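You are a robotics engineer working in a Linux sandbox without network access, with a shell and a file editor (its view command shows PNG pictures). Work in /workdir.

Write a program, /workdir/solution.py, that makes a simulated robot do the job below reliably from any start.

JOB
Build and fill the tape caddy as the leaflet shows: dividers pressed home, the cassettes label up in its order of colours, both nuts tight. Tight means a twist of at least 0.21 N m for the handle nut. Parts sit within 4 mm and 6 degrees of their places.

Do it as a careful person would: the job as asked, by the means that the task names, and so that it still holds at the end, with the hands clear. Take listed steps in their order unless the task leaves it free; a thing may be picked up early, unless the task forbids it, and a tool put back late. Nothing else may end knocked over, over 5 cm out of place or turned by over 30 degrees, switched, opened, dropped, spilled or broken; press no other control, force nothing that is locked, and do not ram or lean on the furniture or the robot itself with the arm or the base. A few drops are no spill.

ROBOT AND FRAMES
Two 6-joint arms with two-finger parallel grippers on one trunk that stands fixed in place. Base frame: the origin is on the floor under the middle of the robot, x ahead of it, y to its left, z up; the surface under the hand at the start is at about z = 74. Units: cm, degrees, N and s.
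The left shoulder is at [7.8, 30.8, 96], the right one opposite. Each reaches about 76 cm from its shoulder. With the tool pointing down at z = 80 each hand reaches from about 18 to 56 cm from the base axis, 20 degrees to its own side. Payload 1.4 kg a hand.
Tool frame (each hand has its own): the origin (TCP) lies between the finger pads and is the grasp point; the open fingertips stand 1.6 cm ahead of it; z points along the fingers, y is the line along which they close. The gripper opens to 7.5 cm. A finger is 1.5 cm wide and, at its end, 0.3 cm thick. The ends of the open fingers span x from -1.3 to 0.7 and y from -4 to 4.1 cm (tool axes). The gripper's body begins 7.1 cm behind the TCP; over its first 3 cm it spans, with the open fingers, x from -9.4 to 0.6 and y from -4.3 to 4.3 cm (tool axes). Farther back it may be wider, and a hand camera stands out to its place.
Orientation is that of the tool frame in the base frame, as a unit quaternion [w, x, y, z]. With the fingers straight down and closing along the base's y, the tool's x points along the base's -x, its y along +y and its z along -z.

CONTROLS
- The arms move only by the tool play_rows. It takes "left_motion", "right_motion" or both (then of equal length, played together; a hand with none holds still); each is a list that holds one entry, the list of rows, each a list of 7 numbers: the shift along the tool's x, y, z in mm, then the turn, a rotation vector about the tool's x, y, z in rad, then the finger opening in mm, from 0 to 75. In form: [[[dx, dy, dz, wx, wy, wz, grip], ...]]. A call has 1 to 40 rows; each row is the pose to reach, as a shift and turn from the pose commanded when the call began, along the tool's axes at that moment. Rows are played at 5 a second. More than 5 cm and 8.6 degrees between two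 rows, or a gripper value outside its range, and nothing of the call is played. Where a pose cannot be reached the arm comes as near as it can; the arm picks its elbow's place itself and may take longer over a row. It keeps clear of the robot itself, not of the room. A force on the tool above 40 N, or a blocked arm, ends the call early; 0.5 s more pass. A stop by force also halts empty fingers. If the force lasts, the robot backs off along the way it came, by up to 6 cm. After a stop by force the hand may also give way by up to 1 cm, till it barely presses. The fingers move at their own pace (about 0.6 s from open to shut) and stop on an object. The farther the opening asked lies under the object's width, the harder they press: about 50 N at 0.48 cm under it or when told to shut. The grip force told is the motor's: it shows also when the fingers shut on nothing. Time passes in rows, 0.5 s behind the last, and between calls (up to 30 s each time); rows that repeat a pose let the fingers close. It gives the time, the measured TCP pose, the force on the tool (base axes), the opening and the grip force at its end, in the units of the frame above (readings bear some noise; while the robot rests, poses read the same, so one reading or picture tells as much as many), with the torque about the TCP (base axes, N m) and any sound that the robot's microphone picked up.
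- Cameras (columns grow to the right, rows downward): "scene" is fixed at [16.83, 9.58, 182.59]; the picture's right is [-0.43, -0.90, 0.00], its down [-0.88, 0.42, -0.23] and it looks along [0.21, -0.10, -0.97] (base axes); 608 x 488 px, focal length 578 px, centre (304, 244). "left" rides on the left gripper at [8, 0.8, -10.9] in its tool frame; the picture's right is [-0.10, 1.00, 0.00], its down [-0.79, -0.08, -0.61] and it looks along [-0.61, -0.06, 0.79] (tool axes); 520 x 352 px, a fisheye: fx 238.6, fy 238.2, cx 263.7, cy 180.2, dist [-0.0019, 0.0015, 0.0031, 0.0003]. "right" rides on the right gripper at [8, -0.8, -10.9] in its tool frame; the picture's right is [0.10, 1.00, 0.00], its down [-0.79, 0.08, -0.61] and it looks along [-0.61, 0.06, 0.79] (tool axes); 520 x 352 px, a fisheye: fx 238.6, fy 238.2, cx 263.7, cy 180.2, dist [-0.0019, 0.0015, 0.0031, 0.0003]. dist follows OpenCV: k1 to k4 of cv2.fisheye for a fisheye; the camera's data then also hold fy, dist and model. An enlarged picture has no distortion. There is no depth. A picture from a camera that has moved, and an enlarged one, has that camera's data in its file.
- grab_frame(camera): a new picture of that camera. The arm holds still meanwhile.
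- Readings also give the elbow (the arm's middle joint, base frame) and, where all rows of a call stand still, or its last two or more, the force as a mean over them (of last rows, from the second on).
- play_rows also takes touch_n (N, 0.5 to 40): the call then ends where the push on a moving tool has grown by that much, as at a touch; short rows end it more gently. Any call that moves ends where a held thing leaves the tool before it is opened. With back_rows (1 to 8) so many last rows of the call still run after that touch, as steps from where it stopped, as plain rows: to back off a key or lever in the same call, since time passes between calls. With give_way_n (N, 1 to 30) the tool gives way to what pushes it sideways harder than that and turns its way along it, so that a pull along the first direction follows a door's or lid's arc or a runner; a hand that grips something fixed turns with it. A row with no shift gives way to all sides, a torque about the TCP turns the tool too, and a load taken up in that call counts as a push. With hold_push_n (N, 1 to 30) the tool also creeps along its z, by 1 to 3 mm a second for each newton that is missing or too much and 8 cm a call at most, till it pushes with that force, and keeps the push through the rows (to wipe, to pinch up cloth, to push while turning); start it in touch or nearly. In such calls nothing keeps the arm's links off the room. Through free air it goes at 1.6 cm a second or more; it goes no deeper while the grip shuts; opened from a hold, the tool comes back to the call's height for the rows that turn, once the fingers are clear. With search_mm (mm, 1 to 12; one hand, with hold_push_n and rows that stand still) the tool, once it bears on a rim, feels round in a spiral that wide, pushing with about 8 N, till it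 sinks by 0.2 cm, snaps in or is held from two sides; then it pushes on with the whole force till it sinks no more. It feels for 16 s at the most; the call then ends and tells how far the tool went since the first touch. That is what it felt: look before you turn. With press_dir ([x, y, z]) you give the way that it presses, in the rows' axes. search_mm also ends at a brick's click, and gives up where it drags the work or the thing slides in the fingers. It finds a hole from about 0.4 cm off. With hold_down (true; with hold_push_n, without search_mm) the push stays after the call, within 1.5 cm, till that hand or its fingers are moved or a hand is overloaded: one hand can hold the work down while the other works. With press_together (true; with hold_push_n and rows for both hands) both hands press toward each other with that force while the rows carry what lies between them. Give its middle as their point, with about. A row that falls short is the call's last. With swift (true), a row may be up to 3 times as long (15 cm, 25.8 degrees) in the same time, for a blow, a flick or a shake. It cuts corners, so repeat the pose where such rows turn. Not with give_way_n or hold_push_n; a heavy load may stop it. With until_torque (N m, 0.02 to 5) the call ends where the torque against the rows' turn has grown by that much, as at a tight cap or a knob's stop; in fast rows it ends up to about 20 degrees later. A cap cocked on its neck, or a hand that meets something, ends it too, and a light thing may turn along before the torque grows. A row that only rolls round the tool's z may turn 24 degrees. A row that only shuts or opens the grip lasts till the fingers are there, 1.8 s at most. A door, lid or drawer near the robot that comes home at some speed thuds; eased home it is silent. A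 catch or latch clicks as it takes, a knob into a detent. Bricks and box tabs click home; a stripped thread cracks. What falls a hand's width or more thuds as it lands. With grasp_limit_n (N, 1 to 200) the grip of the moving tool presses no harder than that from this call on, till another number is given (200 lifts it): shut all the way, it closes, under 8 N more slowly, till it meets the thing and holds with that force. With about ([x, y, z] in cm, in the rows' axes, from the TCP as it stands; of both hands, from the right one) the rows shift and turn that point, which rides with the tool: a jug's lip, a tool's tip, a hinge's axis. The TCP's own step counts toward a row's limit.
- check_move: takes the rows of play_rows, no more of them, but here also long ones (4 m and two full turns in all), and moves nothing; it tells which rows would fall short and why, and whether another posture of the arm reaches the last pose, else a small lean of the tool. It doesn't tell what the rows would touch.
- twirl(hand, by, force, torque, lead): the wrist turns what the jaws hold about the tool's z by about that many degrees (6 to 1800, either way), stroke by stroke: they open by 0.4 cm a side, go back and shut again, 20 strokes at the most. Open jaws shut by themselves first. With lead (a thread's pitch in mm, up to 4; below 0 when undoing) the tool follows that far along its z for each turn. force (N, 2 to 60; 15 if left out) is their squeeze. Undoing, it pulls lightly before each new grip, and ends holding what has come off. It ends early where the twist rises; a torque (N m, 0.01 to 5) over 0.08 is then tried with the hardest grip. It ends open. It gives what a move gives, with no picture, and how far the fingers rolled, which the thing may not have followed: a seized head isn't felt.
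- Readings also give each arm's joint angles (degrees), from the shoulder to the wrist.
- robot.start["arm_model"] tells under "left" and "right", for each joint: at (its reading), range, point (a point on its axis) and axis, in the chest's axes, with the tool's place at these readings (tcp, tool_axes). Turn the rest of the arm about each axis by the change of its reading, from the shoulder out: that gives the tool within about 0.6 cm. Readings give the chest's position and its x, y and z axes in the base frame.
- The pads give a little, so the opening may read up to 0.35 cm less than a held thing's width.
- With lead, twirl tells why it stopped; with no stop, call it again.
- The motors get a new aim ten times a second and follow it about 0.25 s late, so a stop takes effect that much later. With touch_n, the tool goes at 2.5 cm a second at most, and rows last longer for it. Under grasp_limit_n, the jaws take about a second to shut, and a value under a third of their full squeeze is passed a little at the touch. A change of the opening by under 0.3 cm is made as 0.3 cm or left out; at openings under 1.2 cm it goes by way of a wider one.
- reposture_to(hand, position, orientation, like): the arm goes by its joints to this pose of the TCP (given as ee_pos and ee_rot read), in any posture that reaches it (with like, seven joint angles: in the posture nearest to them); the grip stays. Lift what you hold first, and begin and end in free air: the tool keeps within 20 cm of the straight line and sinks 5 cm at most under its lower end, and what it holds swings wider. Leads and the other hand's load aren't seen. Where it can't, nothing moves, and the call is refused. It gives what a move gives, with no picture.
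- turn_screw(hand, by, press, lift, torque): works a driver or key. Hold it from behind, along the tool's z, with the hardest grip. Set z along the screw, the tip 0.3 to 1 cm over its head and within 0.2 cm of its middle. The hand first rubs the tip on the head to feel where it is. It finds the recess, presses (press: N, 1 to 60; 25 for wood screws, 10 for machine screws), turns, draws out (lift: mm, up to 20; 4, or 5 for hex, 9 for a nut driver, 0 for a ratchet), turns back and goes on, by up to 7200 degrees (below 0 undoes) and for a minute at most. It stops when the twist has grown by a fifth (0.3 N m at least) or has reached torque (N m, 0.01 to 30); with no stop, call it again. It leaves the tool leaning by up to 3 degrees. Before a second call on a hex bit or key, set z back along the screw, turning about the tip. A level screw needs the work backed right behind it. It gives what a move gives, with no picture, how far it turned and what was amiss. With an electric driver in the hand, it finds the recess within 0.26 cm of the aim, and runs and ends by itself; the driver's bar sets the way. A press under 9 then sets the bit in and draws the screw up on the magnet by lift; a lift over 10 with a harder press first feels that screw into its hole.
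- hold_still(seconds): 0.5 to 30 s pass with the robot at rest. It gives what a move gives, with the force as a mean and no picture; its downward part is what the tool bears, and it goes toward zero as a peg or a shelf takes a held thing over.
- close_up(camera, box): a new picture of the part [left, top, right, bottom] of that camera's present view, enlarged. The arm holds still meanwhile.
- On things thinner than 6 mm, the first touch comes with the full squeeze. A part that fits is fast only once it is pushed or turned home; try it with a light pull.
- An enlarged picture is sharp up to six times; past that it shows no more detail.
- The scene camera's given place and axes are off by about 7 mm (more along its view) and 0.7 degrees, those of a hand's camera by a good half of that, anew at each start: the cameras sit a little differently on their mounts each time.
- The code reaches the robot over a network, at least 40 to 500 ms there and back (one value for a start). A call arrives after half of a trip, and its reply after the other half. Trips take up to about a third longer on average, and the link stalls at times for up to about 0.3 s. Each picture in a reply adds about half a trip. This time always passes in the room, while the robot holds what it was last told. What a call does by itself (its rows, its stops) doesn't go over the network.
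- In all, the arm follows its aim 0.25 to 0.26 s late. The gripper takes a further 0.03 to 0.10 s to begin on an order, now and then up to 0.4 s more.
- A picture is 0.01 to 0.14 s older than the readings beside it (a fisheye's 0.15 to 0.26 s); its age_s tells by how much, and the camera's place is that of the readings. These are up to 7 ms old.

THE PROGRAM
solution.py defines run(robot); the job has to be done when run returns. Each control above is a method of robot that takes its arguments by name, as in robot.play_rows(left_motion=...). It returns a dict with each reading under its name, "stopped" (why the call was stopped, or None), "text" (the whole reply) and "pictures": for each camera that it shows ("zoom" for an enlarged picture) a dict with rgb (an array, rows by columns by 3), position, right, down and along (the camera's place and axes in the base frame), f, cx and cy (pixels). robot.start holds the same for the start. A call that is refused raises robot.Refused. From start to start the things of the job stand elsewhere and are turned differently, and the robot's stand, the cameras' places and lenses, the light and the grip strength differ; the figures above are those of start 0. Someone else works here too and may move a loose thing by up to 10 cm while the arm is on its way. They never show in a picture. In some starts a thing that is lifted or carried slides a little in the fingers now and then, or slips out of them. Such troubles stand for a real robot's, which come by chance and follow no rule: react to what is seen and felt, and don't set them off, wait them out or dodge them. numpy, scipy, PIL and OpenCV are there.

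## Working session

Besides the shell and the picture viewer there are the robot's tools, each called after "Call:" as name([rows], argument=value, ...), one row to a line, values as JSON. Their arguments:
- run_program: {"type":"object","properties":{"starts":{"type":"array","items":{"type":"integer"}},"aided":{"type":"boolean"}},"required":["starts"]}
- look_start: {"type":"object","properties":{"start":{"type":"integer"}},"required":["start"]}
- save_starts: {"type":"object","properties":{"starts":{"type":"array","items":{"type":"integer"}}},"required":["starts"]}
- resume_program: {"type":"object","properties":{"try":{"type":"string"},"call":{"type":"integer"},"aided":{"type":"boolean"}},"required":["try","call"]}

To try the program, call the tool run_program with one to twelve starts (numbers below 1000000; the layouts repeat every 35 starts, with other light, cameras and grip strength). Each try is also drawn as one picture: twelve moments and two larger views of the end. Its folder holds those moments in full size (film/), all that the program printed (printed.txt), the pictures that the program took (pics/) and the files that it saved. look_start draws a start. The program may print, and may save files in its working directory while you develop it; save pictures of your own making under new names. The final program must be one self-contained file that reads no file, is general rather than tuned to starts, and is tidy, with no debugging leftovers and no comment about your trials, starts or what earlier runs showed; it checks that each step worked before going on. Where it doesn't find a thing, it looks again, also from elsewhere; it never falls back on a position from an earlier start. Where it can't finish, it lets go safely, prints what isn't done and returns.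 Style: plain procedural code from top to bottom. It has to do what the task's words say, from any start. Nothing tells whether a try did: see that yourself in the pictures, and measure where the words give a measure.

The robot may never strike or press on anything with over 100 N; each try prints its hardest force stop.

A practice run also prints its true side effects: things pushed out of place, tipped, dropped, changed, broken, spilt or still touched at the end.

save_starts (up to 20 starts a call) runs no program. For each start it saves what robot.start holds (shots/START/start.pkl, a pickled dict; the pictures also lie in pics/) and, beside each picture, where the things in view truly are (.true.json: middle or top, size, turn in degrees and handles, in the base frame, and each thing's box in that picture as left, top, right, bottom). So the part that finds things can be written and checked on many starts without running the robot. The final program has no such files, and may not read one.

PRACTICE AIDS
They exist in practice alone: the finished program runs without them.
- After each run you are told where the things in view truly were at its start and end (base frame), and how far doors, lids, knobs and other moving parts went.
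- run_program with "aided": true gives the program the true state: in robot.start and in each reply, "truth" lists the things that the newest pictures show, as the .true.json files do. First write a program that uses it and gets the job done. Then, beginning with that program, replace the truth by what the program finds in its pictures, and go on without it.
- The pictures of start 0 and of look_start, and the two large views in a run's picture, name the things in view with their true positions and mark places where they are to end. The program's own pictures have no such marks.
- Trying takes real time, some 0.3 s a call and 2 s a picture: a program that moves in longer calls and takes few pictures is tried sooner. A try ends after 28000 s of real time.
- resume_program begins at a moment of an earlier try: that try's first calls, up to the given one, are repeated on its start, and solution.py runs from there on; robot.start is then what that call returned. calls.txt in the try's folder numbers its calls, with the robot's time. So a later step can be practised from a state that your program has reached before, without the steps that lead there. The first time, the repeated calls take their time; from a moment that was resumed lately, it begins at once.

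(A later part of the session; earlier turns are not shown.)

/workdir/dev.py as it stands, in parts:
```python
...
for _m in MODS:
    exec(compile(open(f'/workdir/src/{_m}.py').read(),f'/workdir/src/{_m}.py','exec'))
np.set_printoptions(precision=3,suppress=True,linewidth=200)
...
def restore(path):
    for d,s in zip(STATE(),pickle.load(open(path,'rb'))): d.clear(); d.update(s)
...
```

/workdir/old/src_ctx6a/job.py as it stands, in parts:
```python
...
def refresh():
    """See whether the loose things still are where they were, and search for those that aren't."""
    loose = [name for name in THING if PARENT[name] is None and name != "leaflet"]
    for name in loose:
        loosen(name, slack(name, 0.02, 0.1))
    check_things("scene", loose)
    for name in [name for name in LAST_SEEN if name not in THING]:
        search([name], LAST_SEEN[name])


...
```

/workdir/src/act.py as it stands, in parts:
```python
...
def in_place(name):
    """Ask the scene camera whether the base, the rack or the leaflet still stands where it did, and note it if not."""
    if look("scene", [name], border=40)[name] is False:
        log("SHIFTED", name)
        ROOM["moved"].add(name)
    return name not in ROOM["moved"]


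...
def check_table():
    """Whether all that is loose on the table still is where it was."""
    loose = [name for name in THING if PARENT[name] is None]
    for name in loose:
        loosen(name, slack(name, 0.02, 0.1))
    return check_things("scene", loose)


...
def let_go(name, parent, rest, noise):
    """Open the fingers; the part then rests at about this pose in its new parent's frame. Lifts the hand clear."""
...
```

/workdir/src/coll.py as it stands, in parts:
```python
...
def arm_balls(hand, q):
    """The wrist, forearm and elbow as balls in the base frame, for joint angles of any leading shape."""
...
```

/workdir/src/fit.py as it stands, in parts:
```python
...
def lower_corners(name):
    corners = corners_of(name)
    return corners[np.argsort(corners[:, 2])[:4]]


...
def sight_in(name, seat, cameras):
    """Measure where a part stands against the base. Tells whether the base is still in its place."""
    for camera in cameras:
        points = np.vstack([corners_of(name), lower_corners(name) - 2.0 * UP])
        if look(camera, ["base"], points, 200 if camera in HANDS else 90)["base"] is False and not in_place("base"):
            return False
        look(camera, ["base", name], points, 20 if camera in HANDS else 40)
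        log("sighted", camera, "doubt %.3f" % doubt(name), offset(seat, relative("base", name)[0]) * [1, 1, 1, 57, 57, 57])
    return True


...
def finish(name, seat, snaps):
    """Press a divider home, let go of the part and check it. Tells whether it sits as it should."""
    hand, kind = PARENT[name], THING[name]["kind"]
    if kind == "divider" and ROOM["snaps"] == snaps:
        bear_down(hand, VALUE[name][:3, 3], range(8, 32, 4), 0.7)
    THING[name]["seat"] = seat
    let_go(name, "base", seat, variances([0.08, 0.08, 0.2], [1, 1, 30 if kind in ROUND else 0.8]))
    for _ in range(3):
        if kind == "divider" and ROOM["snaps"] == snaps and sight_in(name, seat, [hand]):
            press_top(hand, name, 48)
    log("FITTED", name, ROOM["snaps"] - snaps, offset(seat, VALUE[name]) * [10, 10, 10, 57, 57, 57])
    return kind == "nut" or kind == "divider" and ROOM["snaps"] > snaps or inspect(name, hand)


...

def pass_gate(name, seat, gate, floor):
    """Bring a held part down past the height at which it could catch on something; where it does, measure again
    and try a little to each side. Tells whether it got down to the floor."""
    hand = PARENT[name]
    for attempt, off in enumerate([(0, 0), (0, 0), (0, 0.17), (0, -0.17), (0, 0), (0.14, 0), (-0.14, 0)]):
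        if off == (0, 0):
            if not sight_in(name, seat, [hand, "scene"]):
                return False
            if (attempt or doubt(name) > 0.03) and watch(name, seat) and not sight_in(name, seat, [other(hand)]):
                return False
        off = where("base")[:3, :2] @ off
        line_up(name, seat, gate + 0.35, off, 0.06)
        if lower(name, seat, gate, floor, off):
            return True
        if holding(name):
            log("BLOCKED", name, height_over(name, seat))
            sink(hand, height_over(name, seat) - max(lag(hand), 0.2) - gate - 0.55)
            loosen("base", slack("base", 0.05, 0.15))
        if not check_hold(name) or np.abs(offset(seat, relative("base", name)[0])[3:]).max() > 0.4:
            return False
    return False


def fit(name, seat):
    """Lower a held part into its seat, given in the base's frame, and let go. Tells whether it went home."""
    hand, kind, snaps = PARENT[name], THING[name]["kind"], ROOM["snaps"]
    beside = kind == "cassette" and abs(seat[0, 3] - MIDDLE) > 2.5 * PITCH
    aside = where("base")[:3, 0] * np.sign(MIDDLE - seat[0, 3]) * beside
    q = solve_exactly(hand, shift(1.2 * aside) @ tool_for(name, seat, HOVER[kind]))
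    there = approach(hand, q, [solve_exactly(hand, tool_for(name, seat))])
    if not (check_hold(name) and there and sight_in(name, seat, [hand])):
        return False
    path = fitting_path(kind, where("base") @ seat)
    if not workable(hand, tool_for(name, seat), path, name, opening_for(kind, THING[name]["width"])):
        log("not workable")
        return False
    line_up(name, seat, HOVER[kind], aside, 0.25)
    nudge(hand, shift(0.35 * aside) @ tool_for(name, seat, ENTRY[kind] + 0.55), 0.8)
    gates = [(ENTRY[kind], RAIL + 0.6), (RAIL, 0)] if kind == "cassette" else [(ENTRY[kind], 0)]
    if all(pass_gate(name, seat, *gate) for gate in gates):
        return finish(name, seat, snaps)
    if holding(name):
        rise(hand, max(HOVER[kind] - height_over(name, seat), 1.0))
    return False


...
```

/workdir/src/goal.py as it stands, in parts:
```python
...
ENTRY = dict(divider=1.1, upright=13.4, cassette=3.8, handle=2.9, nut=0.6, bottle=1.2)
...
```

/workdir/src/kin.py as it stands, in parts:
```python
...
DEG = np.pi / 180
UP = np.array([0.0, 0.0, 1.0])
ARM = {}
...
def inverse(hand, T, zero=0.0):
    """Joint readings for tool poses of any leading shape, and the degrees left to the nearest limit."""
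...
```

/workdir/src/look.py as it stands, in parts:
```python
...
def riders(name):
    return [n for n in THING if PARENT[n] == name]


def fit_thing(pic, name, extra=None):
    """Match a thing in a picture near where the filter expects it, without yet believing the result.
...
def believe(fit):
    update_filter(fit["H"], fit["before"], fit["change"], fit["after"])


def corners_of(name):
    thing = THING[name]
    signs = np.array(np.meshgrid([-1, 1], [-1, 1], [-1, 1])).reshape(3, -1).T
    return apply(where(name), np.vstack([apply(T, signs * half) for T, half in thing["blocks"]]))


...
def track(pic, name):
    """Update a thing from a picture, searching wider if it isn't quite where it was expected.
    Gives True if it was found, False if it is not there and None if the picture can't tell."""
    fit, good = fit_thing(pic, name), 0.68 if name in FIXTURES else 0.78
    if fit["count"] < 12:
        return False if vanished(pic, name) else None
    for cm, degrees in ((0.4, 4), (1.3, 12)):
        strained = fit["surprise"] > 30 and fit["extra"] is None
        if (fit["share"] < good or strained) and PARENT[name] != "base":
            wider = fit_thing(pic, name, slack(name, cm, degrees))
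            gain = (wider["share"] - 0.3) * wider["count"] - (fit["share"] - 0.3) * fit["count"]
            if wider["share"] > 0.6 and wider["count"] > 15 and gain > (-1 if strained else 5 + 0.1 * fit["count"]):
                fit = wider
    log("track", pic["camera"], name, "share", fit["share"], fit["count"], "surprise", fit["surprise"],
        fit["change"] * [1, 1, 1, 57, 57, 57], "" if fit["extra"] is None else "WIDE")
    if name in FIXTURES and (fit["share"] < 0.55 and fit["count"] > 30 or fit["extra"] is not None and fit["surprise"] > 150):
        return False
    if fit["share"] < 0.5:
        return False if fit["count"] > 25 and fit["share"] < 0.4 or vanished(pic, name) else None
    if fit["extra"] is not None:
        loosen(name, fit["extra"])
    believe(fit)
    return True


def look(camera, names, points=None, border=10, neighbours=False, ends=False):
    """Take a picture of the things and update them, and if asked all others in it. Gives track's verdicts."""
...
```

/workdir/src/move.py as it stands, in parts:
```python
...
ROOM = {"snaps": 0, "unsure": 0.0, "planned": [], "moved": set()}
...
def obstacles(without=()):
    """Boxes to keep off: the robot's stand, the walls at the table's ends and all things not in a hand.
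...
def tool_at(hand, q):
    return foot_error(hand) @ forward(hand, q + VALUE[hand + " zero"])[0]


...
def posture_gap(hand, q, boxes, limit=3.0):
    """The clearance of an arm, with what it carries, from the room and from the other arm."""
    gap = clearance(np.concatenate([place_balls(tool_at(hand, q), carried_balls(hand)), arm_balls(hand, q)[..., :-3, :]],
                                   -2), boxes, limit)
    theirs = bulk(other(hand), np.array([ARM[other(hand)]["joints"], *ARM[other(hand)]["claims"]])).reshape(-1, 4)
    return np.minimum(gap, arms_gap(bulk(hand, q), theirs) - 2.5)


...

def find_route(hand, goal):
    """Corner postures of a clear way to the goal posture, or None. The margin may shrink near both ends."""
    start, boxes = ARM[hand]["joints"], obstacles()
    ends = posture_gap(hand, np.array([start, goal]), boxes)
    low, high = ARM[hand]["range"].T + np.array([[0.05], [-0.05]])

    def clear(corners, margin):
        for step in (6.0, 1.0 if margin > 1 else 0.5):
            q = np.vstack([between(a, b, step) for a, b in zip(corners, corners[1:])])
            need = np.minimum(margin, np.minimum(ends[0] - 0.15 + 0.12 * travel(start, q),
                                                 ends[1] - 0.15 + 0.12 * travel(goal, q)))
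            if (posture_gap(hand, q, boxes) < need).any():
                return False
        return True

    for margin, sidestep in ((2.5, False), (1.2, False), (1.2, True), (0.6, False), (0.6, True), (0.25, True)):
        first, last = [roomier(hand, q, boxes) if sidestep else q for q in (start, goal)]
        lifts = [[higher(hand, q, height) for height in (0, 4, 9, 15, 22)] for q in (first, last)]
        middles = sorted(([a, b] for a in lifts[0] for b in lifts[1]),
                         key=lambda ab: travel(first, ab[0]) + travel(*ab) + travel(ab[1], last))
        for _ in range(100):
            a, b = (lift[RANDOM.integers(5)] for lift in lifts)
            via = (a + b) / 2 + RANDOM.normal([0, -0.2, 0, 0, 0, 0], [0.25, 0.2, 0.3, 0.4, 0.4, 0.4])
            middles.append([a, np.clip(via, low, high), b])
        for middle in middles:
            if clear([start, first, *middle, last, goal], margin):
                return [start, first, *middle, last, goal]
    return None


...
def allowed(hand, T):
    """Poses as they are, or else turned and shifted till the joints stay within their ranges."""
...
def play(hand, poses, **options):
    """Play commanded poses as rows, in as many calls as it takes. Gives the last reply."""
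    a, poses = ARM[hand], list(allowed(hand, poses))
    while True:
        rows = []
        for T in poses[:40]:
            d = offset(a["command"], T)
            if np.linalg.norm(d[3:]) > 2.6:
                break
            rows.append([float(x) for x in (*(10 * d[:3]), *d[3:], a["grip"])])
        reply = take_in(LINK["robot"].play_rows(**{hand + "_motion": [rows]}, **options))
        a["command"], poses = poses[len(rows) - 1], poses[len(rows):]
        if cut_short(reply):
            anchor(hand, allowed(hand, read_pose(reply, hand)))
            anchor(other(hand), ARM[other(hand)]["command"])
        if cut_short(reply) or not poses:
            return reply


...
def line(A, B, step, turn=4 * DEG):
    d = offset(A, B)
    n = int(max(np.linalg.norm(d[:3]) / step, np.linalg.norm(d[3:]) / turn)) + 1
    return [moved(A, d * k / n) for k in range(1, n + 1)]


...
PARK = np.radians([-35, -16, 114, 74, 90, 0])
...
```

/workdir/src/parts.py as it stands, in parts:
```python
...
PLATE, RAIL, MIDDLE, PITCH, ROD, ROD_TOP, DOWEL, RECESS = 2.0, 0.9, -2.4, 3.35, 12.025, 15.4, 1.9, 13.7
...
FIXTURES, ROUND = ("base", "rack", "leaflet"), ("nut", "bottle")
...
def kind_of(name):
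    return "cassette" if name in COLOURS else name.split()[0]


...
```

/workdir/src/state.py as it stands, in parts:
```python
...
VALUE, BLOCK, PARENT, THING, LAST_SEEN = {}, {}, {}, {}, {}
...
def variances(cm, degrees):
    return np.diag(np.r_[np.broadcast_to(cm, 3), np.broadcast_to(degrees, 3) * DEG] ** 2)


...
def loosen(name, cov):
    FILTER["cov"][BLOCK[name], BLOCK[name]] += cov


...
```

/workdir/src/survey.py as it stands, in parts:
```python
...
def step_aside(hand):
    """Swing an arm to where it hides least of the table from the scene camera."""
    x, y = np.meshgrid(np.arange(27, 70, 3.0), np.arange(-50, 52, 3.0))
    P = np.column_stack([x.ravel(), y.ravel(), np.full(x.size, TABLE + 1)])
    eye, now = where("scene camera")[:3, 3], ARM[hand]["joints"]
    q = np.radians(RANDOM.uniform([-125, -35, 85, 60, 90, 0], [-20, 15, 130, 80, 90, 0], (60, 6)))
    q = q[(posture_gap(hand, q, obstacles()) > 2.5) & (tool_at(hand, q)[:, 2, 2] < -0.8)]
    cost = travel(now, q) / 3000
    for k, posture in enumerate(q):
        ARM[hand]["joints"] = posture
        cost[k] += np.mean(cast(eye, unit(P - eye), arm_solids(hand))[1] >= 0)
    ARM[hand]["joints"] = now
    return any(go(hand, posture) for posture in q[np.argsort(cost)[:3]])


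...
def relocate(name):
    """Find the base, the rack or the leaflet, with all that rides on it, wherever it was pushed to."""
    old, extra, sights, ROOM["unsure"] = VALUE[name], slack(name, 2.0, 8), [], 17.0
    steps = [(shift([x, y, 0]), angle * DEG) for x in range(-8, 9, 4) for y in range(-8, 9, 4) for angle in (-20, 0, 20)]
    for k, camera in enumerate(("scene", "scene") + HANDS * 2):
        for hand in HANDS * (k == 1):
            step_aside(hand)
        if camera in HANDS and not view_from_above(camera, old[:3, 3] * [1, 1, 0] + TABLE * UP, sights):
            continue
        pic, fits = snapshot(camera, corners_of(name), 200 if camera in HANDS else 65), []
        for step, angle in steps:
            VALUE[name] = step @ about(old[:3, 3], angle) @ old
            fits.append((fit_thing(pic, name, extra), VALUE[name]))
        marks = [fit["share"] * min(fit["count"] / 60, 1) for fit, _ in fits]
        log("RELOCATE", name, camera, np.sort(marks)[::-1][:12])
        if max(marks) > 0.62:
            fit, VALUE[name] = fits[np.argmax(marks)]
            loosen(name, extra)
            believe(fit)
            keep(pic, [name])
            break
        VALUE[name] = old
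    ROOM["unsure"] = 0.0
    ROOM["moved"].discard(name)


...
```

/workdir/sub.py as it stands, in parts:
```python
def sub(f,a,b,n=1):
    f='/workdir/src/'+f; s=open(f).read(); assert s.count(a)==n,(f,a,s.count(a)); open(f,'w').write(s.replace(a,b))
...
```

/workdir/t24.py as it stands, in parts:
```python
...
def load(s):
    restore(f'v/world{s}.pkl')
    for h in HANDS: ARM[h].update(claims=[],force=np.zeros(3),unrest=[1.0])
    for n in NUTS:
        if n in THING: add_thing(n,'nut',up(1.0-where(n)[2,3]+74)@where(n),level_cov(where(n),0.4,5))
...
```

```bash
cd /workdir; cat > /tmp/e3.py <<'EOF'
import sys; sys.path.insert(0,'/workdir')
from sub import *
sub('act.py','loose = [name for name in THING if PARENT[name] is None]','loose = [name for name in THING if PARENT[name] is None and name != "leaflet"]')
sub('act.py','whether the base, the rack or the leaflet still','whether the base or the rack still')
sub('survey.py','Find the base, the rack or the leaflet, with','Find the base or the rack, with')
sub('look.py','''    fit, good = fit_thing(pic, name), 0.68 if name in FIXTURES else 0.78
''','''    fit = near = fit_thing(pic, name)
    good = 0.68 if name in FIXTURES else 0.78
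''')
sub('look.py','''    if fit["extra"] is not None:
        loosen(name, fit["extra"])
    believe(fit)
    return True
''','''    if name in FIXTURES and fit["surprise"] < 20 and near["surprise"] < 30 and near["share"] > 0.5:
        fit = near
    if fit["extra"] is not None:
        loosen(name, fit["extra"])
    believe(fit)
    return True
''')
sub('fit.py','''    for camera in cameras:
        points = np.vstack([corners_of(name), lower_corners(name) - 2.0 * UP])
''','''    beside = [n for n in riders("base") if kind_of(n) == "divider" and 1 < abs(VALUE[n][0, 3] - seat[0, 3]) < 4]
    for camera in cameras:
        points = np.vstack([corners_of(name), lower_corners(name) - 2.0 * UP])
''')
sub('fit.py','look(camera, ["base", name], points, 20','look(camera, ["base", *beside, name], points, 20')
sub('fit.py','''    let_go(name, "base", seat, variances([0.08, 0.08, 0.2], [1, 1, 30 if kind in ROUND else 0.8]))
''','''    play_left = variances([0.08, 0.08, 0.2], [1, 1, 30 if kind in ROUND else 0.8])
    let_go(name, "base", seat, play_left / 12 if ROOM["snaps"] > snaps else play_left)
''')
sub('fit.py','def pass_gate(name, seat, gate, floor):','def pass_gate(name, seat, gate, floor, ways):')
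sub('fit.py','''and try a little to each side. Tells whether it got down to the floor."""
    hand = PARENT[name]
    for attempt, off in enumerate([(0, 0), (0, 0), (0, 0.17), (0, -0.17), (0, 0), (0.14, 0), (-0.14, 0)]):
        if off == (0, 0):
''','''and try a little to each side, in two ways. Tells whether it got down to the floor."""
    hand, (a, b) = PARENT[name], 0.15 * np.array(ways)
    for attempt, off in enumerate([0 * a, 0 * a, a, -a, 0 * a, b, -b]):
        if not off.any():
''')
sub('fit.py','''    gates = [(ENTRY[kind], RAIL + 0.6), (RAIL, 0)] if kind == "cassette" else [(ENTRY[kind], 0)]
''','''    gates = [(ENTRY[kind], 0, [(0, 1), (1, 0)])]
    if kind == "cassette":
        gates = [(ENTRY[kind], RAIL + 0.6, [(1, 0), (2, 0)]), (RAIL, 0, [(0, 1), (0, 2)])]
''')
sub('move.py','''            if (posture_gap(hand, q, boxes) < need).any():
                return False
''','''            if (posture_gap(hand, q, boxes) < need).any() or awkward(hand, q).any():
                return False
''')
sub('move.py','''def find_route(''','''def awkward(hand, q):
    """Whether postures are near to where the arm flips: the wrist over the arm's foot, or the elbow straight."""
    out = (arm_balls(hand, q)[..., 0, :2] - ARM[hand]["foot"][:2]) * np.stack([np.cos(q[..., 0]), ARM[hand]["side"] * np.sin(q[..., 0])], -1)
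    return (out.sum(-1) < 7) | (q[..., 2] < ARM[hand]["bend"] + 3 * DEG)


def find_route(''')
sub('move.py','''    a, poses = ARM[hand], list(allowed(hand, poses))
    while True:
''','''    a, poses = ARM[hand], list(allowed(hand, poses))
    poses = [T for A, B in zip([a["command"]] + poses, poses) for T in line(A, B, 4.8, 8.2 * DEG)]
    while True:
''')
sub('survey.py','''    q = q[(posture_gap(hand, q, obstacles()) > 2.5) & (tool_at(hand, q)[:, 2, 2] < -0.8)]
''','''    swing_out = PARK + np.multiply.outer(np.linspace(0.1, 1, 10), q - PARK)
    q = q[(posture_gap(hand, swing_out, obstacles()).min(0) > 2.5) & (tool_at(hand, q)[:, 2, 2] < -0.8)]
''')
EOF
python /tmp/e3.py; export OMP_NUM_THREADS=1 OPENBLAS_NUM_THREADS=1; cat > t65.py <<'EOF'
exec(open('dev.py').read())
import glob
run=sys.argv[1]; restore(sorted(glob.glob(f'runs/{run}/state*.pkl'))[-1]); rec=pickle.load(open(f'runs/{run}/rec.pkl','rb'))
np.set_printoptions(precision=2,suppress=True,linewidth=200,formatter={'float':lambda x:'%6.2f'%x})
last={}
for r in rec:
    h=r[1]; c,q=np.degrees(inverse(h,r[4])[0]),np.degrees(inverse(h,r[5])[0])
    if h in last and int(sys.argv[2])<=r[0]<=int(sys.argv[3]):
        print(r[0],h[0],r[2][:5].ljust(5),'dc',c-last[h][0],'dq',q-last[h][1],'lead',c-q)
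    last[h]=(c,q)
EOF
python t65.py 026_start13 1100 1150
```

```text
1101 l nudge dc [ -0.13   1.05  -2.81   1.58   0.25   0.25] dq [ -0.28   0.89  -3.06   1.53   0.01  -0.03] lead [  0.11   0.64  -1.15   0.60   0.33   0.35]
1102 l nudge dc [  0.30   0.99   7.15  -7.76   0.20   0.40] dq [  0.27   1.15   7.11  -7.55   0.27   0.57] lead [  0.14   0.49  -1.11   0.40   0.26   0.18]
1107 l nudge dc [  0.24  -1.11   2.45  -1.52   0.10  -0.00] dq [  0.27  -0.53   1.25  -0.79   0.11  -0.13] lead [  0.11  -0.10   0.09  -0.34   0.24   0.30]
1108 l nudge dc [ -0.06  -0.45   0.94  -0.62  -0.18   0.04] dq [ -0.07  -0.43   1.47  -1.05  -0.00   0.05] lead [  0.12  -0.12  -0.45   0.09   0.06   0.29]
1109 l nudge dc [ -0.03  -0.17  -0.10   0.13  -0.18  -0.02] dq [  0.01  -0.12  -0.61   0.42  -0.33   0.03] lead [  0.08  -0.17   0.06  -0.21   0.21   0.24]
1110 l nudge dc [ -0.02  -0.02   0.23  -0.12   0.05  -0.03] dq [ -0.06  -0.29   1.30  -0.88   0.14  -0.07] lead [  0.12   0.10  -1.01   0.54   0.12   0.28]
1111 l nudge dc [  0.01   0.15  -0.67   0.50  -0.05   0.00] dq [ -0.01  -0.01  -0.71   0.56  -0.17   0.00] lead [  0.14   0.26  -0.98   0.48   0.24   0.28]
1112 l sink  dc [  0.02   0.19   0.27  -0.40   0.05   0.01] dq [  0.01   0.25   0.50  -0.51   0.10   0.03] lead [  0.15   0.20  -1.20   0.59   0.19   0.27]
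1113 l sink  dc [  0.02   0.14   0.38  -0.59   0.00   0.00] dq [  0.11   0.10  -0.05  -0.35   0.03   0.06] lead [  0.06   0.24  -0.77   0.35   0.17   0.21]
1114 l sink  dc [ -0.04   0.10   0.43  -0.44  -0.01  -0.03] dq [ -0.13   0.14  -0.21  -0.05  -0.10  -0.00] lead [  0.15   0.20  -0.13  -0.04   0.26   0.19]
1115 l sink  dc [  0.03   0.04   0.54  -0.43   0.04  -0.03] dq [  0.06  -0.24   0.62  -0.52   0.20   0.11] lead [  0.11   0.48  -0.20   0.05   0.10   0.05]
1116 l sink  dc [ -0.01  -0.26  -1.46   1.72  -0.00  -0.01] dq [  0.03  -0.12  -0.55   1.25  -0.10  -0.09] lead [  0.07   0.34  -1.11   0.52   0.19   0.13]
1122 r go    dc [ 28.87  35.12 -14.19 -35.02 -56.81 -76.63] dq [ 28.89  34.57 -14.21 -34.39 -56.49 -75.71] lead [  0.24  -0.01   0.48  -0.89  -0.48  -0.16]
1125 l nudge dc [  0.09   0.20  -0.67   0.29   0.32   0.20] dq [  0.15   0.50  -1.23   0.52   0.51   0.24] lead [  0.01   0.04  -0.56   0.28   0.00   0.10]
1126 l sink  dc [ -0.01  -0.02   0.67  -0.68  -0.05   0.02] dq [  0.01   0.22  -0.08  -0.22  -0.26  -0.06] lead [ -0.01  -0.20   0.20  -0.17   0.21   0.18]
1127 l sink  dc [ -0.02  -0.09   0.82  -0.71   0.08   0.05] dq [ -0.03  -0.29   1.11  -0.83   0.17   0.05] lead [ -0.00  -0.00  -0.10  -0.05   0.12   0.17]
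1128 l sink  dc [ -0.01  -0.21  -1.19   1.39  -0.00  -0.01] dq [ -0.02  -0.54  -0.04   0.57  -0.01  -0.02] lead [  0.01   0.32  -1.25   0.77   0.12   0.18]
1130 l nudge dc [ -0.11   0.79  -1.57   0.57  -0.05  -0.07] dq [ -0.05   0.89  -2.03   0.69   0.07  -0.02] lead [ -0.05   0.22  -0.80   0.65  -0.00   0.14]
1131 l nudge dc [ -0.08   0.02   0.50  -0.01  -0.25  -0.04] dq [ -0.07   0.18   0.46   0.09  -0.10  -0.04] lead [ -0.07   0.06  -0.75   0.54  -0.15   0.13]
1132 l nudge dc [ -0.03  -0.16   0.11  -0.11  -0.08  -0.01] dq [ -0.06  -0.10   0.29  -0.16  -0.17   0.10] lead [ -0.03  -0.00  -0.93   0.59  -0.06   0.02]
1133 l nudge dc [  0.02  -0.09  -0.12   0.03   0.05  -0.09] dq [ -0.04  -0.16   0.10  -0.12  -0.21  -0.14] lead [  0.02   0.07  -1.14   0.74   0.19   0.07]
1134 l sink  dc [  0.04   0.12   0.43  -0.58   0.13   0.02] dq [  0.06   0.35  -0.95   0.36   0.13   0.11] lead [  0.00  -0.16   0.24  -0.20   0.19  -0.03]
1135 l sink  dc [  0.01  -0.07   0.75  -0.59   0.06  -0.04] dq [ -0.04  -0.15   1.05  -0.67   0.03  -0.13] lead [  0.05  -0.08  -0.06  -0.12   0.22   0.06]
1136 l sink  dc [  0.03   0.07   0.52  -0.61   0.05   0.02] dq [  0.02   0.03   0.19  -0.22   0.01   0.01] lead [  0.06  -0.04   0.27  -0.52   0.26   0.07]
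1137 l sink  dc [ -0.01  -0.22  -1.20   1.41  -0.00  -0.01] dq [  0.01   0.05  -1.08   1.01   0.02   0.00] lead [  0.04  -0.31   0.15  -0.12   0.24   0.06]
1139 l nudge dc [  0.28  -0.81   1.56  -0.56   0.14   0.24] dq [  0.22  -0.63   1.70  -0.33   0.05   0.09] lead [  0.10  -0.49   0.01  -0.34   0.33   0.21]
1140 l nudge dc [  0.02  -0.20  -0.01  -0.20   0.02   0.15] dq [  0.11  -0.60   0.67  -0.79   0.01   0.23] lead [  0.01  -0.09  -0.67   0.24   0.34   0.13]
1141 l nudge dc [ -0.06   0.28  -0.57   0.42  -0.02  -0.02] dq [ -0.04   0.08  -0.51   0.18   0.07   0.02] lead [ -0.01   0.10  -0.74   0.48   0.25   0.09]
1142 l nudge dc [ -0.02   0.24  -0.24   0.30  -0.08  -0.04] dq [ -0.06  -0.02   0.02   0.24   0.09   0.08] lead [  0.03   0.36  -0.99   0.54   0.07  -0.03]
1143 l nudge dc [  0.02   0.26  -0.27   0.12  -0.14  -0.10] dq [  0.07   0.10  -0.31   0.13  -0.08  -0.05] lead [ -0.02   0.52  -0.95   0.52   0.01  -0.08]
1144 l nudge dc [ -0.03   0.19  -0.03   0.02  -0.08  -0.06] dq [  0.02   0.45  -0.31   0.29  -0.09  -0.00] lead [ -0.07   0.26  -0.67   0.26   0.02  -0.14]
1145 l sink  dc [ -0.03  -0.03   0.71  -0.77  -0.00  -0.04] dq [ -0.06   0.32  -0.06  -0.11  -0.02  -0.03] lead [ -0.04  -0.09   0.10  -0.40   0.03  -0.14]
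1146 l sink  dc [  0.00  -0.13   0.92  -0.95   0.00  -0.02] dq [ -0.07   0.10   0.05  -0.34   0.14  -0.01] lead [  0.04  -0.32   0.97  -1.02  -0.11  -0.15]
1147 l sink  dc [ -0.01  -0.24  -1.23   1.47  -0.00  -0.01] dq [  0.14  -0.46   0.29   0.36   0.04   0.04] lead [ -0.11  -0.11  -0.55   0.09  -0.16  -0.20]
```

```bash
cd /workdir && ls && wc -l src/*.py && cat build.py && cat src/job.py
```

```text
build.py
dev.py
gridov.py
lg.sh
lint.py
mont.py
old
pics
plot.py
rng.sh
runs
shots
show_truth.py
sim.py
solution.py
src
start0
sub.py
t1.py
t10.py
t11.py
t12.py
t13.py
t14.py
t15.py
t16.py
t17.py
t18.py
t19.py
t2.py
t20.py
t21.py
t22.py
t23.py
t24.py
t3.py
t30.py
t31.py
t32.py
t4.py
t40.py
t41.py
t42.py
t43.py
t5.py
t50.py
t51.py
t52.py
t53.py
t6.py
t60.py
t61.py
t62.py
t63.py
t64.py
t65.py
t7.py
t8.py
t9.py
topview.py
v
   225 src/act.py
    54 src/cam.py
    58 src/coll.py
    40 src/devcal.py
    12 src/devcal_fn.py
    23 src/devjob.py
    39 src/devmove.py
    46 src/devrun.py
    17 src/devtruth.py
    67 src/exp0.py
    41 src/exp1.py
    32 src/exp10.py
    18 src/exp11.py
     9 src/exp12.py
    23 src/exp13.py
    31 src/exp2.py
    25 src/exp3.py
    18 src/exp4.py
     5 src/exp5.py
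     8 src/exp6.py
    15 src/exp7.py
    17 src/exp8.py
    35 src/exp9.py
   255 src/find.py
   221 src/fit.py
    29 src/goal.py
   165 src/job.py
   164 src/kin.py
   291 src/look.py
   301 src/move.py
   147 src/parts.py
   210 src/plan.py
    98 src/screw.py
   110 src/shapes.py
   154 src/state.py
   199 src/survey.py
   126 src/track.py
  3328 total
import sys
mods='kin state cam shapes parts track look find move plan goal survey act fit screw job'.split()+sys.argv[1:]
open('/workdir/solution.py','w').write(''.join(open(f'/workdir/src/{m}.py').read() for m in mods))


# ---------------------------------------------------------------- the job

def refresh():
    """Check that all loose things still are where they were, and find those that aren't."""
    if not any(ARM[hand]["held"] for hand in HANDS):
        check_table()
    for name in sorted(ROOM["moved"], key=lambda name: (name not in FIXTURES, name)):
        if name in FIXTURES:
            relocate(name)
        else:
            search([name])
    ROOM["moved"].clear()


def loose_parts():
    return [name for name in THING if PARENT[name] is None and name not in FIXTURES]


def caddy_space(height):
    """The box that the caddy fills once it is built up to this height, with a margin."""
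    return where("base") @ shift([MIDDLE, 0, height / 2]), np.array([ROD + 2.0, 6.4, height / 2 + 0.8])


def set_aside(name):
    """Move a part, held or not, to a free place on the table. Tells whether that worked."""
    for attempt in range(4):
        if name not in THING:
            return False
        poses = table_poses(THING[name]["kind"], obstacles([name]) + [caddy_space(ROD_TOP)], 4 + 2 * attempt)
        steady = min([toll for _, toll, _, _ in poses], default=0) + 0.07 * (1 + attempt)
        goals = [T for T, toll, _, _ in poses if toll < steady]
        steps = plan_transfer(name, goals, PICK_PATH, spots=0, whim=0.25 * attempt)[1] if goals else []
        log("ASIDE PLAN", name, [(s[0], float(s[3]), s[4][:3, 3].round(1).tolist()) for s in steps])
        if steps and (holding(name) or pick(name, *steps[0][:4])) and put(name, steps[0][4]):
            return True
        refresh()
    return False


def clear_way(name, x):
    """Set aside a loose part that keeps the hands from this part or from its seat. Tells whether one was moved."""
    ends = np.array([where(name)[:3, 3], apply(where("base"), [x, 0, PLATE])])
    near = sorted((n for n in loose_parts() if n != name), key=lambda n: box_gap(ends, where(n), THING[n]["blocks"][0][1]).min())
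    for group in [[n] for n in near[:4]] + [near[:3], near]:
        if plan_fitting(name, x, without=group)[1] and any(set_aside(n) for n in group):
            return True
    return False


def make_room(names, height):
    """Move those of the parts away that the caddy would shut in once it is built up to this height."""
    for name in [name for name in names if name in loose_parts()]:
        if not can_pick(name, obstacles([name]) + [caddy_space(height)]) and can_pick(name, obstacles([name])):
            log("SHUT IN", name)
            set_aside(name)


def install(name, x, insist):
    """Bring a part to its seat at x along the base, with as many regrasps as it takes, and if it is a nut,
    tighten it. Tells whether that is done."""
    setbacks = misfits = 0
    while setbacks < 10:
        refresh()
        if name not in THING and not search([name]):
            return False
        if PARENT[name] != "base":
            if THING[name]["kind"] in MARKED and not orient(name):
                setbacks += 1 if ROOM["moved"] else 4
                continue
            cost, steps = plan_fitting(name, x, whim=0.25 * setbacks)
            log("PLAN", name, cost, [(s[0], float(s[3]), s[4][:3, 3].round(1).tolist()) for s in steps])
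            if not steps:
                if not (set_aside(name) if holding(name) else insist and clear_way(name, x)):
                    return False
                setbacks += 1
                continue
            seat = inv(where("base")) @ steps[-1][4]
            if not holding(name) and not pick(name, *steps[0][:4]):
                log("SETBACK pick")
                setbacks += 1
                continue
            if len(steps) > 1:
                setbacks += 0.3 if put(name, steps[0][4]) else 1
                continue
            if not fit(name, seat):
                log("SETBACK fit")
                setbacks, misfits = setbacks + 1, misfits + (not ROOM["moved"])
                if misfits == 2 and holding(name) and set_aside(name):
                    THING[name].pop("oriented", None)
                misfits %= 2
                continue
        if name not in NUTS or tighten(name, 0.1 * setbacks):
            return True
        setbacks += 1
    return False


def do_step(names, seats):
    """Fit like parts to their seats, each to one that is near it. Gives the names of those left over."""
    tries, seats = {name: [] for name in names}, list(seats)

    def trouble(name, x):
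        miss = np.sum((relative("base", name)[0][:2, 3] - [x, 0]) ** 2) if name in THING else 1e4
        return 1e6 * miss if name in riders("base") else miss + 1e4 * tries[name].count(x)

    while tries:
        names = list(tries)
        cost = np.array([[trouble(name, x) for x in seats] for name in names])
        failures, _, name, x = min((len(tries[names[i]]), cost[i, k], names[i], seats[k])
                                   for i, k in zip(*linear_sum_assignment(cost)))
        if failures == 3:
            break
        if install(name, x, failures > 0):
            del tries[name]
            seats.remove(x)
            log("DONE", name)
        else:
            log("FAILED", name)
            tries[name].append(x)
            if holding(name) and not set_aside(name):
                break
        checkpoint()
    return list(tries)


def steps_for(order):
    """The leaflet's steps: the parts, their seats along the base and the height that the caddy then has."""
    rods = [MIDDLE - ROD, MIDDLE + ROD]
    return [(DIVIDERS, [MIDDLE + PITCH * (k - 2.5) for k in range(6)], PLATE + 3.8), (UPRIGHTS, rods, PLATE + 10.5),
            *[([colour], [MIDDLE + PITCH * (k - 3)], PLATE + 10.5) for k, colour in enumerate(order)],
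            (["handle"], [MIDDLE], PLATE + 12.1), (NUTS, rods, ROD_TOP), (["bottle"], [RECESS], ROD_TOP)]


def clear_hands():
    """Put down whatever is still in a hand and take both arms out of the way."""
    for hand in HANDS:
        name = ARM[hand]["held"]
        if name and not set_aside(name) and holding(name):
            free = feel(hand)
            for _ in range(80):
                if not touching(hand, free):
                    sink(hand, 0.5)
            let_go(name, None, where(name), variances(1.0, 10))
    for hand in HANDS * 2:
        park(hand)


def run(robot):
    LINK["robot"] = robot
    start_filter(robot.start)
    undone = DIVIDERS + UPRIGHTS + list(COLOURS) + ["handle"] + NUTS + ["bottle"]
    try:
        order = survey()
        for names, seats, height in steps_for(order) if order else []:
            make_room([name for name in undone if name not in names], height)
            left = do_step(names, seats)
            undone = [name for name in undone if name in left or name not in names]
            if left:
                break
    except robot.Refused as refusal:
        print("The robot refused a call:", refusal)
    clear_hands()
    print("Not done: " + ", ".join(undone) if undone else "The caddy is built and filled.")
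```

```bash
cd /workdir && cat src/plan.py src/goal.py
```

```text
# ---------------------------------------------------------------- choosing grasps and regrasps

PAD = np.array([(x, 0, z, 0) for z in np.arange(1.45, -1.6, -0.3) for x in np.arange(0.45, -0.7 - 0.85 * (1.6 - z), -0.3)])
PICK_PATH = [shift(h * UP) for h in (0, 1.5, 3.5)]


@lru_cache(None)
def grasps(kind):
    """Tool poses in a part's frame, with the width to grip and a cost for each."""
    half, found, angles = np.array(SIZE[kind]) / 2, [], np.arange(72) * 5 * DEG
    palm = np.array([(x, 0, -5.6, 0) for x in range(-9, 2)])
    for i in ([1] if kind in ROUND else np.flatnonzero(half < 3.5)):
        plane = [(i + 1) % 3, (i + 2) % 3]
        face = dict(nut=np.array([0.5, 0.7]), bottle=np.array([1.5, 0.7])).get(kind, half[plane])
        spots = [np.linspace(-1, 1, min(2 * int(h / 1.6) + 3, 9)) * (h - min(0.9, 0.5 * h)) for h in face]
        spots = dict(nut=[(0, 0.15, 0.3, 0.5, -0.15, -0.3, -0.5), (-0.4, -0.2, 0, 0.2, 0.4)], bottle=[(-0.8, 0, 0.7), (0,)]).get(kind, spots)
        for sign in ((1,) if kind in ROUND else (1, -1)):
            R = np.zeros((72, 3, 3))
            R[:, i, 1], R[:, plane, 2] = sign, np.column_stack([np.cos(angles), np.sin(angles)])
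            R[:, :, 0] = np.cross(R[:, :, 1], R[:, :, 2])
            for centre in np.stack(np.meshgrid(*spots), -1).reshape(-1, 2) @ np.eye(3)[plane]:
                T = pose(R, centre - R[:, :, 2])
                pads = place_balls(T, PAD)[..., :3]
                inside = (np.abs(pads[..., plane]) < face).all(-1)
                area = 0.09 * inside.sum(1)
                middle = (pads * inside[..., None]).sum(1) / np.maximum(inside.sum(1), 1)[:, None]
                cost = 0.35 / np.maximum(area, 0.3) + 0.03 * np.linalg.norm(middle, axis=1) + 0.25 * (area > 5)
                cost += 0.6 * (half[i] > 3.2) + (1.5 * np.abs(middle[:, 0]) if kind in ROUND else 0)
                ok = (area > 0.55) & (box_gap(place_balls(T, palm)[..., :3], np.eye(4), half).min(1) > 0.3)
                if kind == "nut":
                    ok, T = ok & (centre[2] * R[:, 2, 2] <= 0), up(0.25) @ T
                found += [(g, 2 * half[i], c) for g, c in zip(T[ok], cost[ok])]
    return tuple(np.array(v) for v in zip(*found))


def opening_for(kind, width):
    return np.minimum(width + (0.9 if kind == "cassette" else 1.4), 7.5)


@lru_cache(None)
def rests(kind):
    """The ways a part may be put down on the table: its pose, a cost for how easily it tips, and the grasps
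    that keep the fingers level and the gripper off the table."""
    half, G, found = np.array(SIZE[kind]) / 2, grasps(kind)[0], []
    turns = [(0, 0, 0), (0, 90, 0), (0, -90, 0), (180, 0, 0), (90, 0, 0), (-90, 0, 0)]
    for R in [rot(np.radians(turn)) for turn in turns[:dict(bottle=1, nut=4).get(kind, 6)]]:
        extent = np.abs(R) @ half
        T = pose(R, UP * (TABLE + extent[2]))
        ok = (np.abs((T @ G)[:, 2, 1]) < 0.1) & ((T @ G)[:, 2, 2] < 0.1)
        ok[ok] = clearance(place_balls(T @ G[ok], hand_balls("left", 3.0)), []) > 0.17
        if extent[2] / extent[:2].min() < 6.5:
            found.append((T, 0.04 * extent[2] / extent[:2].min(), ok))
    return found


def reach_cost(hand, T, path):
    """A cost for tool poses from the room in the arm's joints along a path; infinite where there is none."""
    room = np.min([solve(hand, step @ T)[1] for step in path], 0)
    cost = 0.5 * np.clip(1 - room / 16, 0, 1) ** 2 + 0.15 * (1 + T[..., 2, 2]) + 0.6 * (room < 4)
    return np.where(room > 1.5, cost, np.inf)


def crowd_cost(hand, T, opening, path, boxes):
    """A cost for tool poses from how near the gripper and the arm come to other things along a path."""
    gap = np.full(len(T), 1.5)
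    for step in path:
        for width in np.unique(opening):
            some = np.flatnonzero((opening == width) & (gap > 0.17))
            there = step @ T[some]
            balls = [place_balls(there, hand_balls(hand, width)), arm_balls(hand, solve(hand, there)[0])[..., :5, :]]
            gap[some] = np.minimum(gap[some], clearance(np.concatenate(balls, -2), boxes, 1.5))
    return np.where(gap > 0.17, 0.25 * (1 - gap / 1.5) + 0.06 / np.maximum(gap, 0.1), np.inf)


def can_pick(name, boxes):
    """Whether either hand could pick a part up from between these boxes."""
    kind = THING[name]["kind"]
    G, width, _ = grasps(kind)
    for turn in range(0, 360, 15 if kind in ROUND else 360):
        T = where(name) @ spin(turn * DEG) @ G
        for hand in HANDS:
            some = (np.abs(T[:, 2, 1]) < 0.5) & (T[:, 2, 2] < 0.25) & (reach_cost(hand, T, PICK_PATH[::2]) < 0.7)
            if np.any(crowd_cost(hand, T[some], opening_for(kind, width[some]), PICK_PATH, boxes) < 0.45):
                return True
    return False


def free_spots(kind, boxes, count):
    """Places on the table, spread out, with the most room round them."""
    x, y = np.meshgrid(np.arange(24, 62, 1.5), np.arange(-48, 48, 1.5))
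    P = np.column_stack([x.ravel(), y.ravel(), np.full(x.size, TABLE + 0.5)])
    room = np.min([box_gap(P, T, half) for T, half in boxes], 0)
    near, far = np.sort([np.hypot(*(P - ARM[hand]["foot"])[:, :2].T) for hand in HANDS], 0)
    need = min(max(SIZE[kind][:2]) / 2, 5)
    score = np.minimum(room, 11) - 0.4 * np.maximum(near - 42, 0) - 0.04 * np.maximum(far - 48, 0)
    score[(room < need + 1.5) | (table_margin(P) < need + 2)] = -np.inf
    spots = []
    for k in range(count):
        best = np.argmax(score - 0.5 * np.maximum(far - 48, 0) * (k % 3 == 1))
        if np.isfinite(score[best]):
            spots.append(P[best] * [1, 1, 0])
            score -= 6 * np.exp(-np.sum((P - P[best]) ** 2, 1) / 7.0 ** 2)
            score[best] = -np.inf
    return spots


def table_poses(kind, boxes, count):
    """Poses in which a part could be put down: (pose, cost, usable grasps, number of the place)."""
    found = []
    for spot in free_spots(kind, boxes, count):
        near = [(T, half) for T, half in boxes if box_gap(spot + TABLE * UP, T, half) < max(SIZE[kind]) + 2]
        for rest, toll, usable in rests(kind):
            T = shift(spot) @ spin(np.arange(0, 360, 20) * DEG) @ rest
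            P = place_balls(T, part_balls(kind))[..., :3]
            room = np.min([table_margin(P).min(1)] + [box_gap(P, *block).min(1) for block in near], 0)
            found += [(t, toll, usable, len(found) + k * (kind not in ROUND or abs(rest[2, 2]) < 0.5))
                      for k, t in enumerate(T[room > 1.3])]
    return found


def plan_transfer(name, goals, path, liking=None, without=(), spots=9, whim=0.0):
    """The cheapest chain of picks and puts that brings a part to one of the goal poses, where the hand follows
    the path. Gives the cost and a list of steps (hand, pose picked at, grasp, width, pose put at)."""
    kind, holder = THING[name]["kind"], PARENT[name]
    boxes, (G, width, own) = obstacles([name, *without]), grasps(kind)
    own = own + whim * RANDOM.random(len(own))
    starts = [where(name) @ spin(a * DEG) for a in range(0, 360, 15 if kind in ROUND else 360)]
    if holder in HANDS:
        G, width, own = np.r_[G, [inv(VALUE[name])]], np.r_[width, THING[name]["width"]], np.r_[own, 0]
        starts = starts[:1]
    places, n = starts + list(goals), len(G)
    ends, group = len(places), [0] * len(starts) + [1] * len(goals)

    def costs(T, some, steps):
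        return np.concatenate([reach_cost(hand, T @ G[some], steps) + own[some] + 0.5 for hand in HANDS], -1)

    def check(k, columns, row):
        """Add to a place's costs what its surroundings ask."""
        for h, hand in enumerate(HANDS):
            some = np.flatnonzero((columns // n == h) & np.isfinite(row))
            g, at_goal = columns[some] % n, group[k] == 1
            row[some] += crowd_cost(hand, places[k] @ G[g], opening_for(kind, width[g]), path if at_goal else PICK_PATH, boxes)
            row[some] += liking(places[k], G[g]) if liking and at_goal else 0

    def cheapest(M):
        at, trail, best = np.where(np.equal(group, 0), 0.0, np.inf), [], (np.inf, [])
        for _ in range(4):
            holding = (at[:, None] + M).min(0)
            put = (holding + M).min(1)
            trail.append((at, holding, put))
            k = np.argmin(np.where(np.equal(group, 1), put, np.inf))
            if group[k] == 1 and put[k] < best[0]:
                best = (put[k], [])
                for step in range(len(trail) - 1, -1, -1):
                    g = np.argmin(trail[step][1] + M[k])
                    source = np.argmin(trail[step][0] + M[:, g])
                    best[1].insert(0, (source, g, k))
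                    k = np.argmin(np.where(np.equal(group, group[source]), trail[step - 1][2], np.inf))
            at = np.full(max(group) + 1, np.inf)
            np.minimum.at(at, group, put)
            at[:2] = np.inf
            at = at[group]
            if at.min() + 1.4 > best[0]:
                break
        return best

    columns, M = np.arange(2 * n), np.full((ends, 2 * n), np.inf, np.float32)
    for k, T in enumerate(places):
        some = np.flatnonzero((np.abs((T @ G)[:, 2, 1]) < 0.5) & ((T @ G)[:, 2, 2] < 0.25))
        if k == 0 and holder in HANDS:
            M[0, HANDS.index(holder) * n + n - 1] = 0
            continue
        if group[k] and not spots:
            some = some[np.isfinite(M[:len(starts)].min(0).reshape(2, n).min(0)[some])]
        M[k, np.r_[some, some + n]] = costs(T, some, path if group[k] else PICK_PATH[::2])
        check(k, columns, M[k])
    total, chain = cheapest(M)
    first, last = M[:len(starts)].min(0), M[len(starts):].min(0)
    if total > 3.4 and spots and np.isfinite(first.min() + last.min()):
        staged, rng = table_poses(kind, boxes, spots), np.random.default_rng(0)
        usable = {id(u): np.r_[u, True][:n] for _, _, u, _ in staged}
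        wanted = np.zeros(n, bool)
        for u in usable.values():
            for cost in (*first.reshape(2, n), *last.reshape(2, n), own):
                order = np.argsort(np.where(u, cost + 0.4 * rng.random(n), np.inf))[:22]
                wanted[order[np.isfinite(cost[order])]] = True
        some = np.flatnonzero(wanted | (first.reshape(2, n).min(0) == 0))
        columns = np.r_[some, some + n]
        M = np.vstack([M[:, columns], np.full((len(staged), len(columns)), np.inf, np.float32)])
        places, group = places + [p[0] for p in staged], group + [2 + p[3] for p in staged]
        for key, u in usable.items():
            rows, inner = np.flatnonzero([id(p[2]) == key for p in staged]), np.flatnonzero(u[some])
            T = np.array(places)[ends + rows, None]
            cost = costs(T, some[inner], PICK_PATH[::2]) + staged[rows[0]][1] + 0.15
            cost[np.tile((np.abs((T @ G[some[inner]])[..., 2, 1]) > 0.35), 2)] = np.inf
            M[np.ix_(ends + rows, np.r_[inner, inner + len(some)])] = cost
        checked = set(range(ends))
        while True:
            total, chain = cheapest(M)
            doubtful = {k for step in chain for k in step[::2]} - checked
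            if not doubtful:
                break
            for k in doubtful:
                check(k, columns, M[k])
            checked |= doubtful
            if len(checked) > ends + 250:
                M[[k not in checked for k in range(len(M))]] = np.inf
    return total, [(HANDS[columns[g] // n], places[a], G[columns[g] % n], width[columns[g] % n], places[b]) for a, g, b in chain]


# ---------------------------------------------------------------- where the parts belong

SEAT = dict(divider=PLATE + 1.9, upright=PLATE + 5.25, cassette=PLATE + 3.45, handle=PLATE + 11.3,
            nut=ROD_TOP + 0.17, bottle=4.42)
ENTRY = dict(divider=1.1, upright=13.4, cassette=3.8, handle=2.9, nut=0.6, bottle=1.2)
HOVER = dict(divider=4.5, upright=15.0, cassette=8.0, handle=4.5, nut=2.6, bottle=4.0)


def fitting_path(kind, seat):
    """The moves, from its seat, that a part makes on its way in."""
    path = [up(h) for h in np.unique([0, ENTRY[kind] / 2, ENTRY[kind] + 0.4, HOVER[kind]])]
    return path + [about(seat[:3, 3], -a * DEG) for a in (35, 70) if kind == "nut"]


def plan_fitting(name, x, **options):
    """Plan how to bring a part to its seat at x along the base."""
    kind = THING[name]["kind"]
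    seat = where("base") @ shift([x, 0, SEAT[kind]])
    goals = [seat @ spin(a * DEG) for a in range(0, 360, 15 if kind in ROUND else 180)]
    goals += [T @ FLIP for T in goals if kind == "handle"]

    def liking(T, G):
        """Hold a part by its thin sides, and one that must be pressed home where the push goes through it."""
        across = np.abs(G[:, 1 if kind == "handle" else 0, 1]) < 0.9
        return 2.0 * across * (kind not in ROUND) + 1.5 * (1 + (T @ G)[:, 2, 2]) * (1 if kind == "divider" else 0.3)

    return plan_transfer(name, goals, fitting_path(kind, seat), liking, **options)
```

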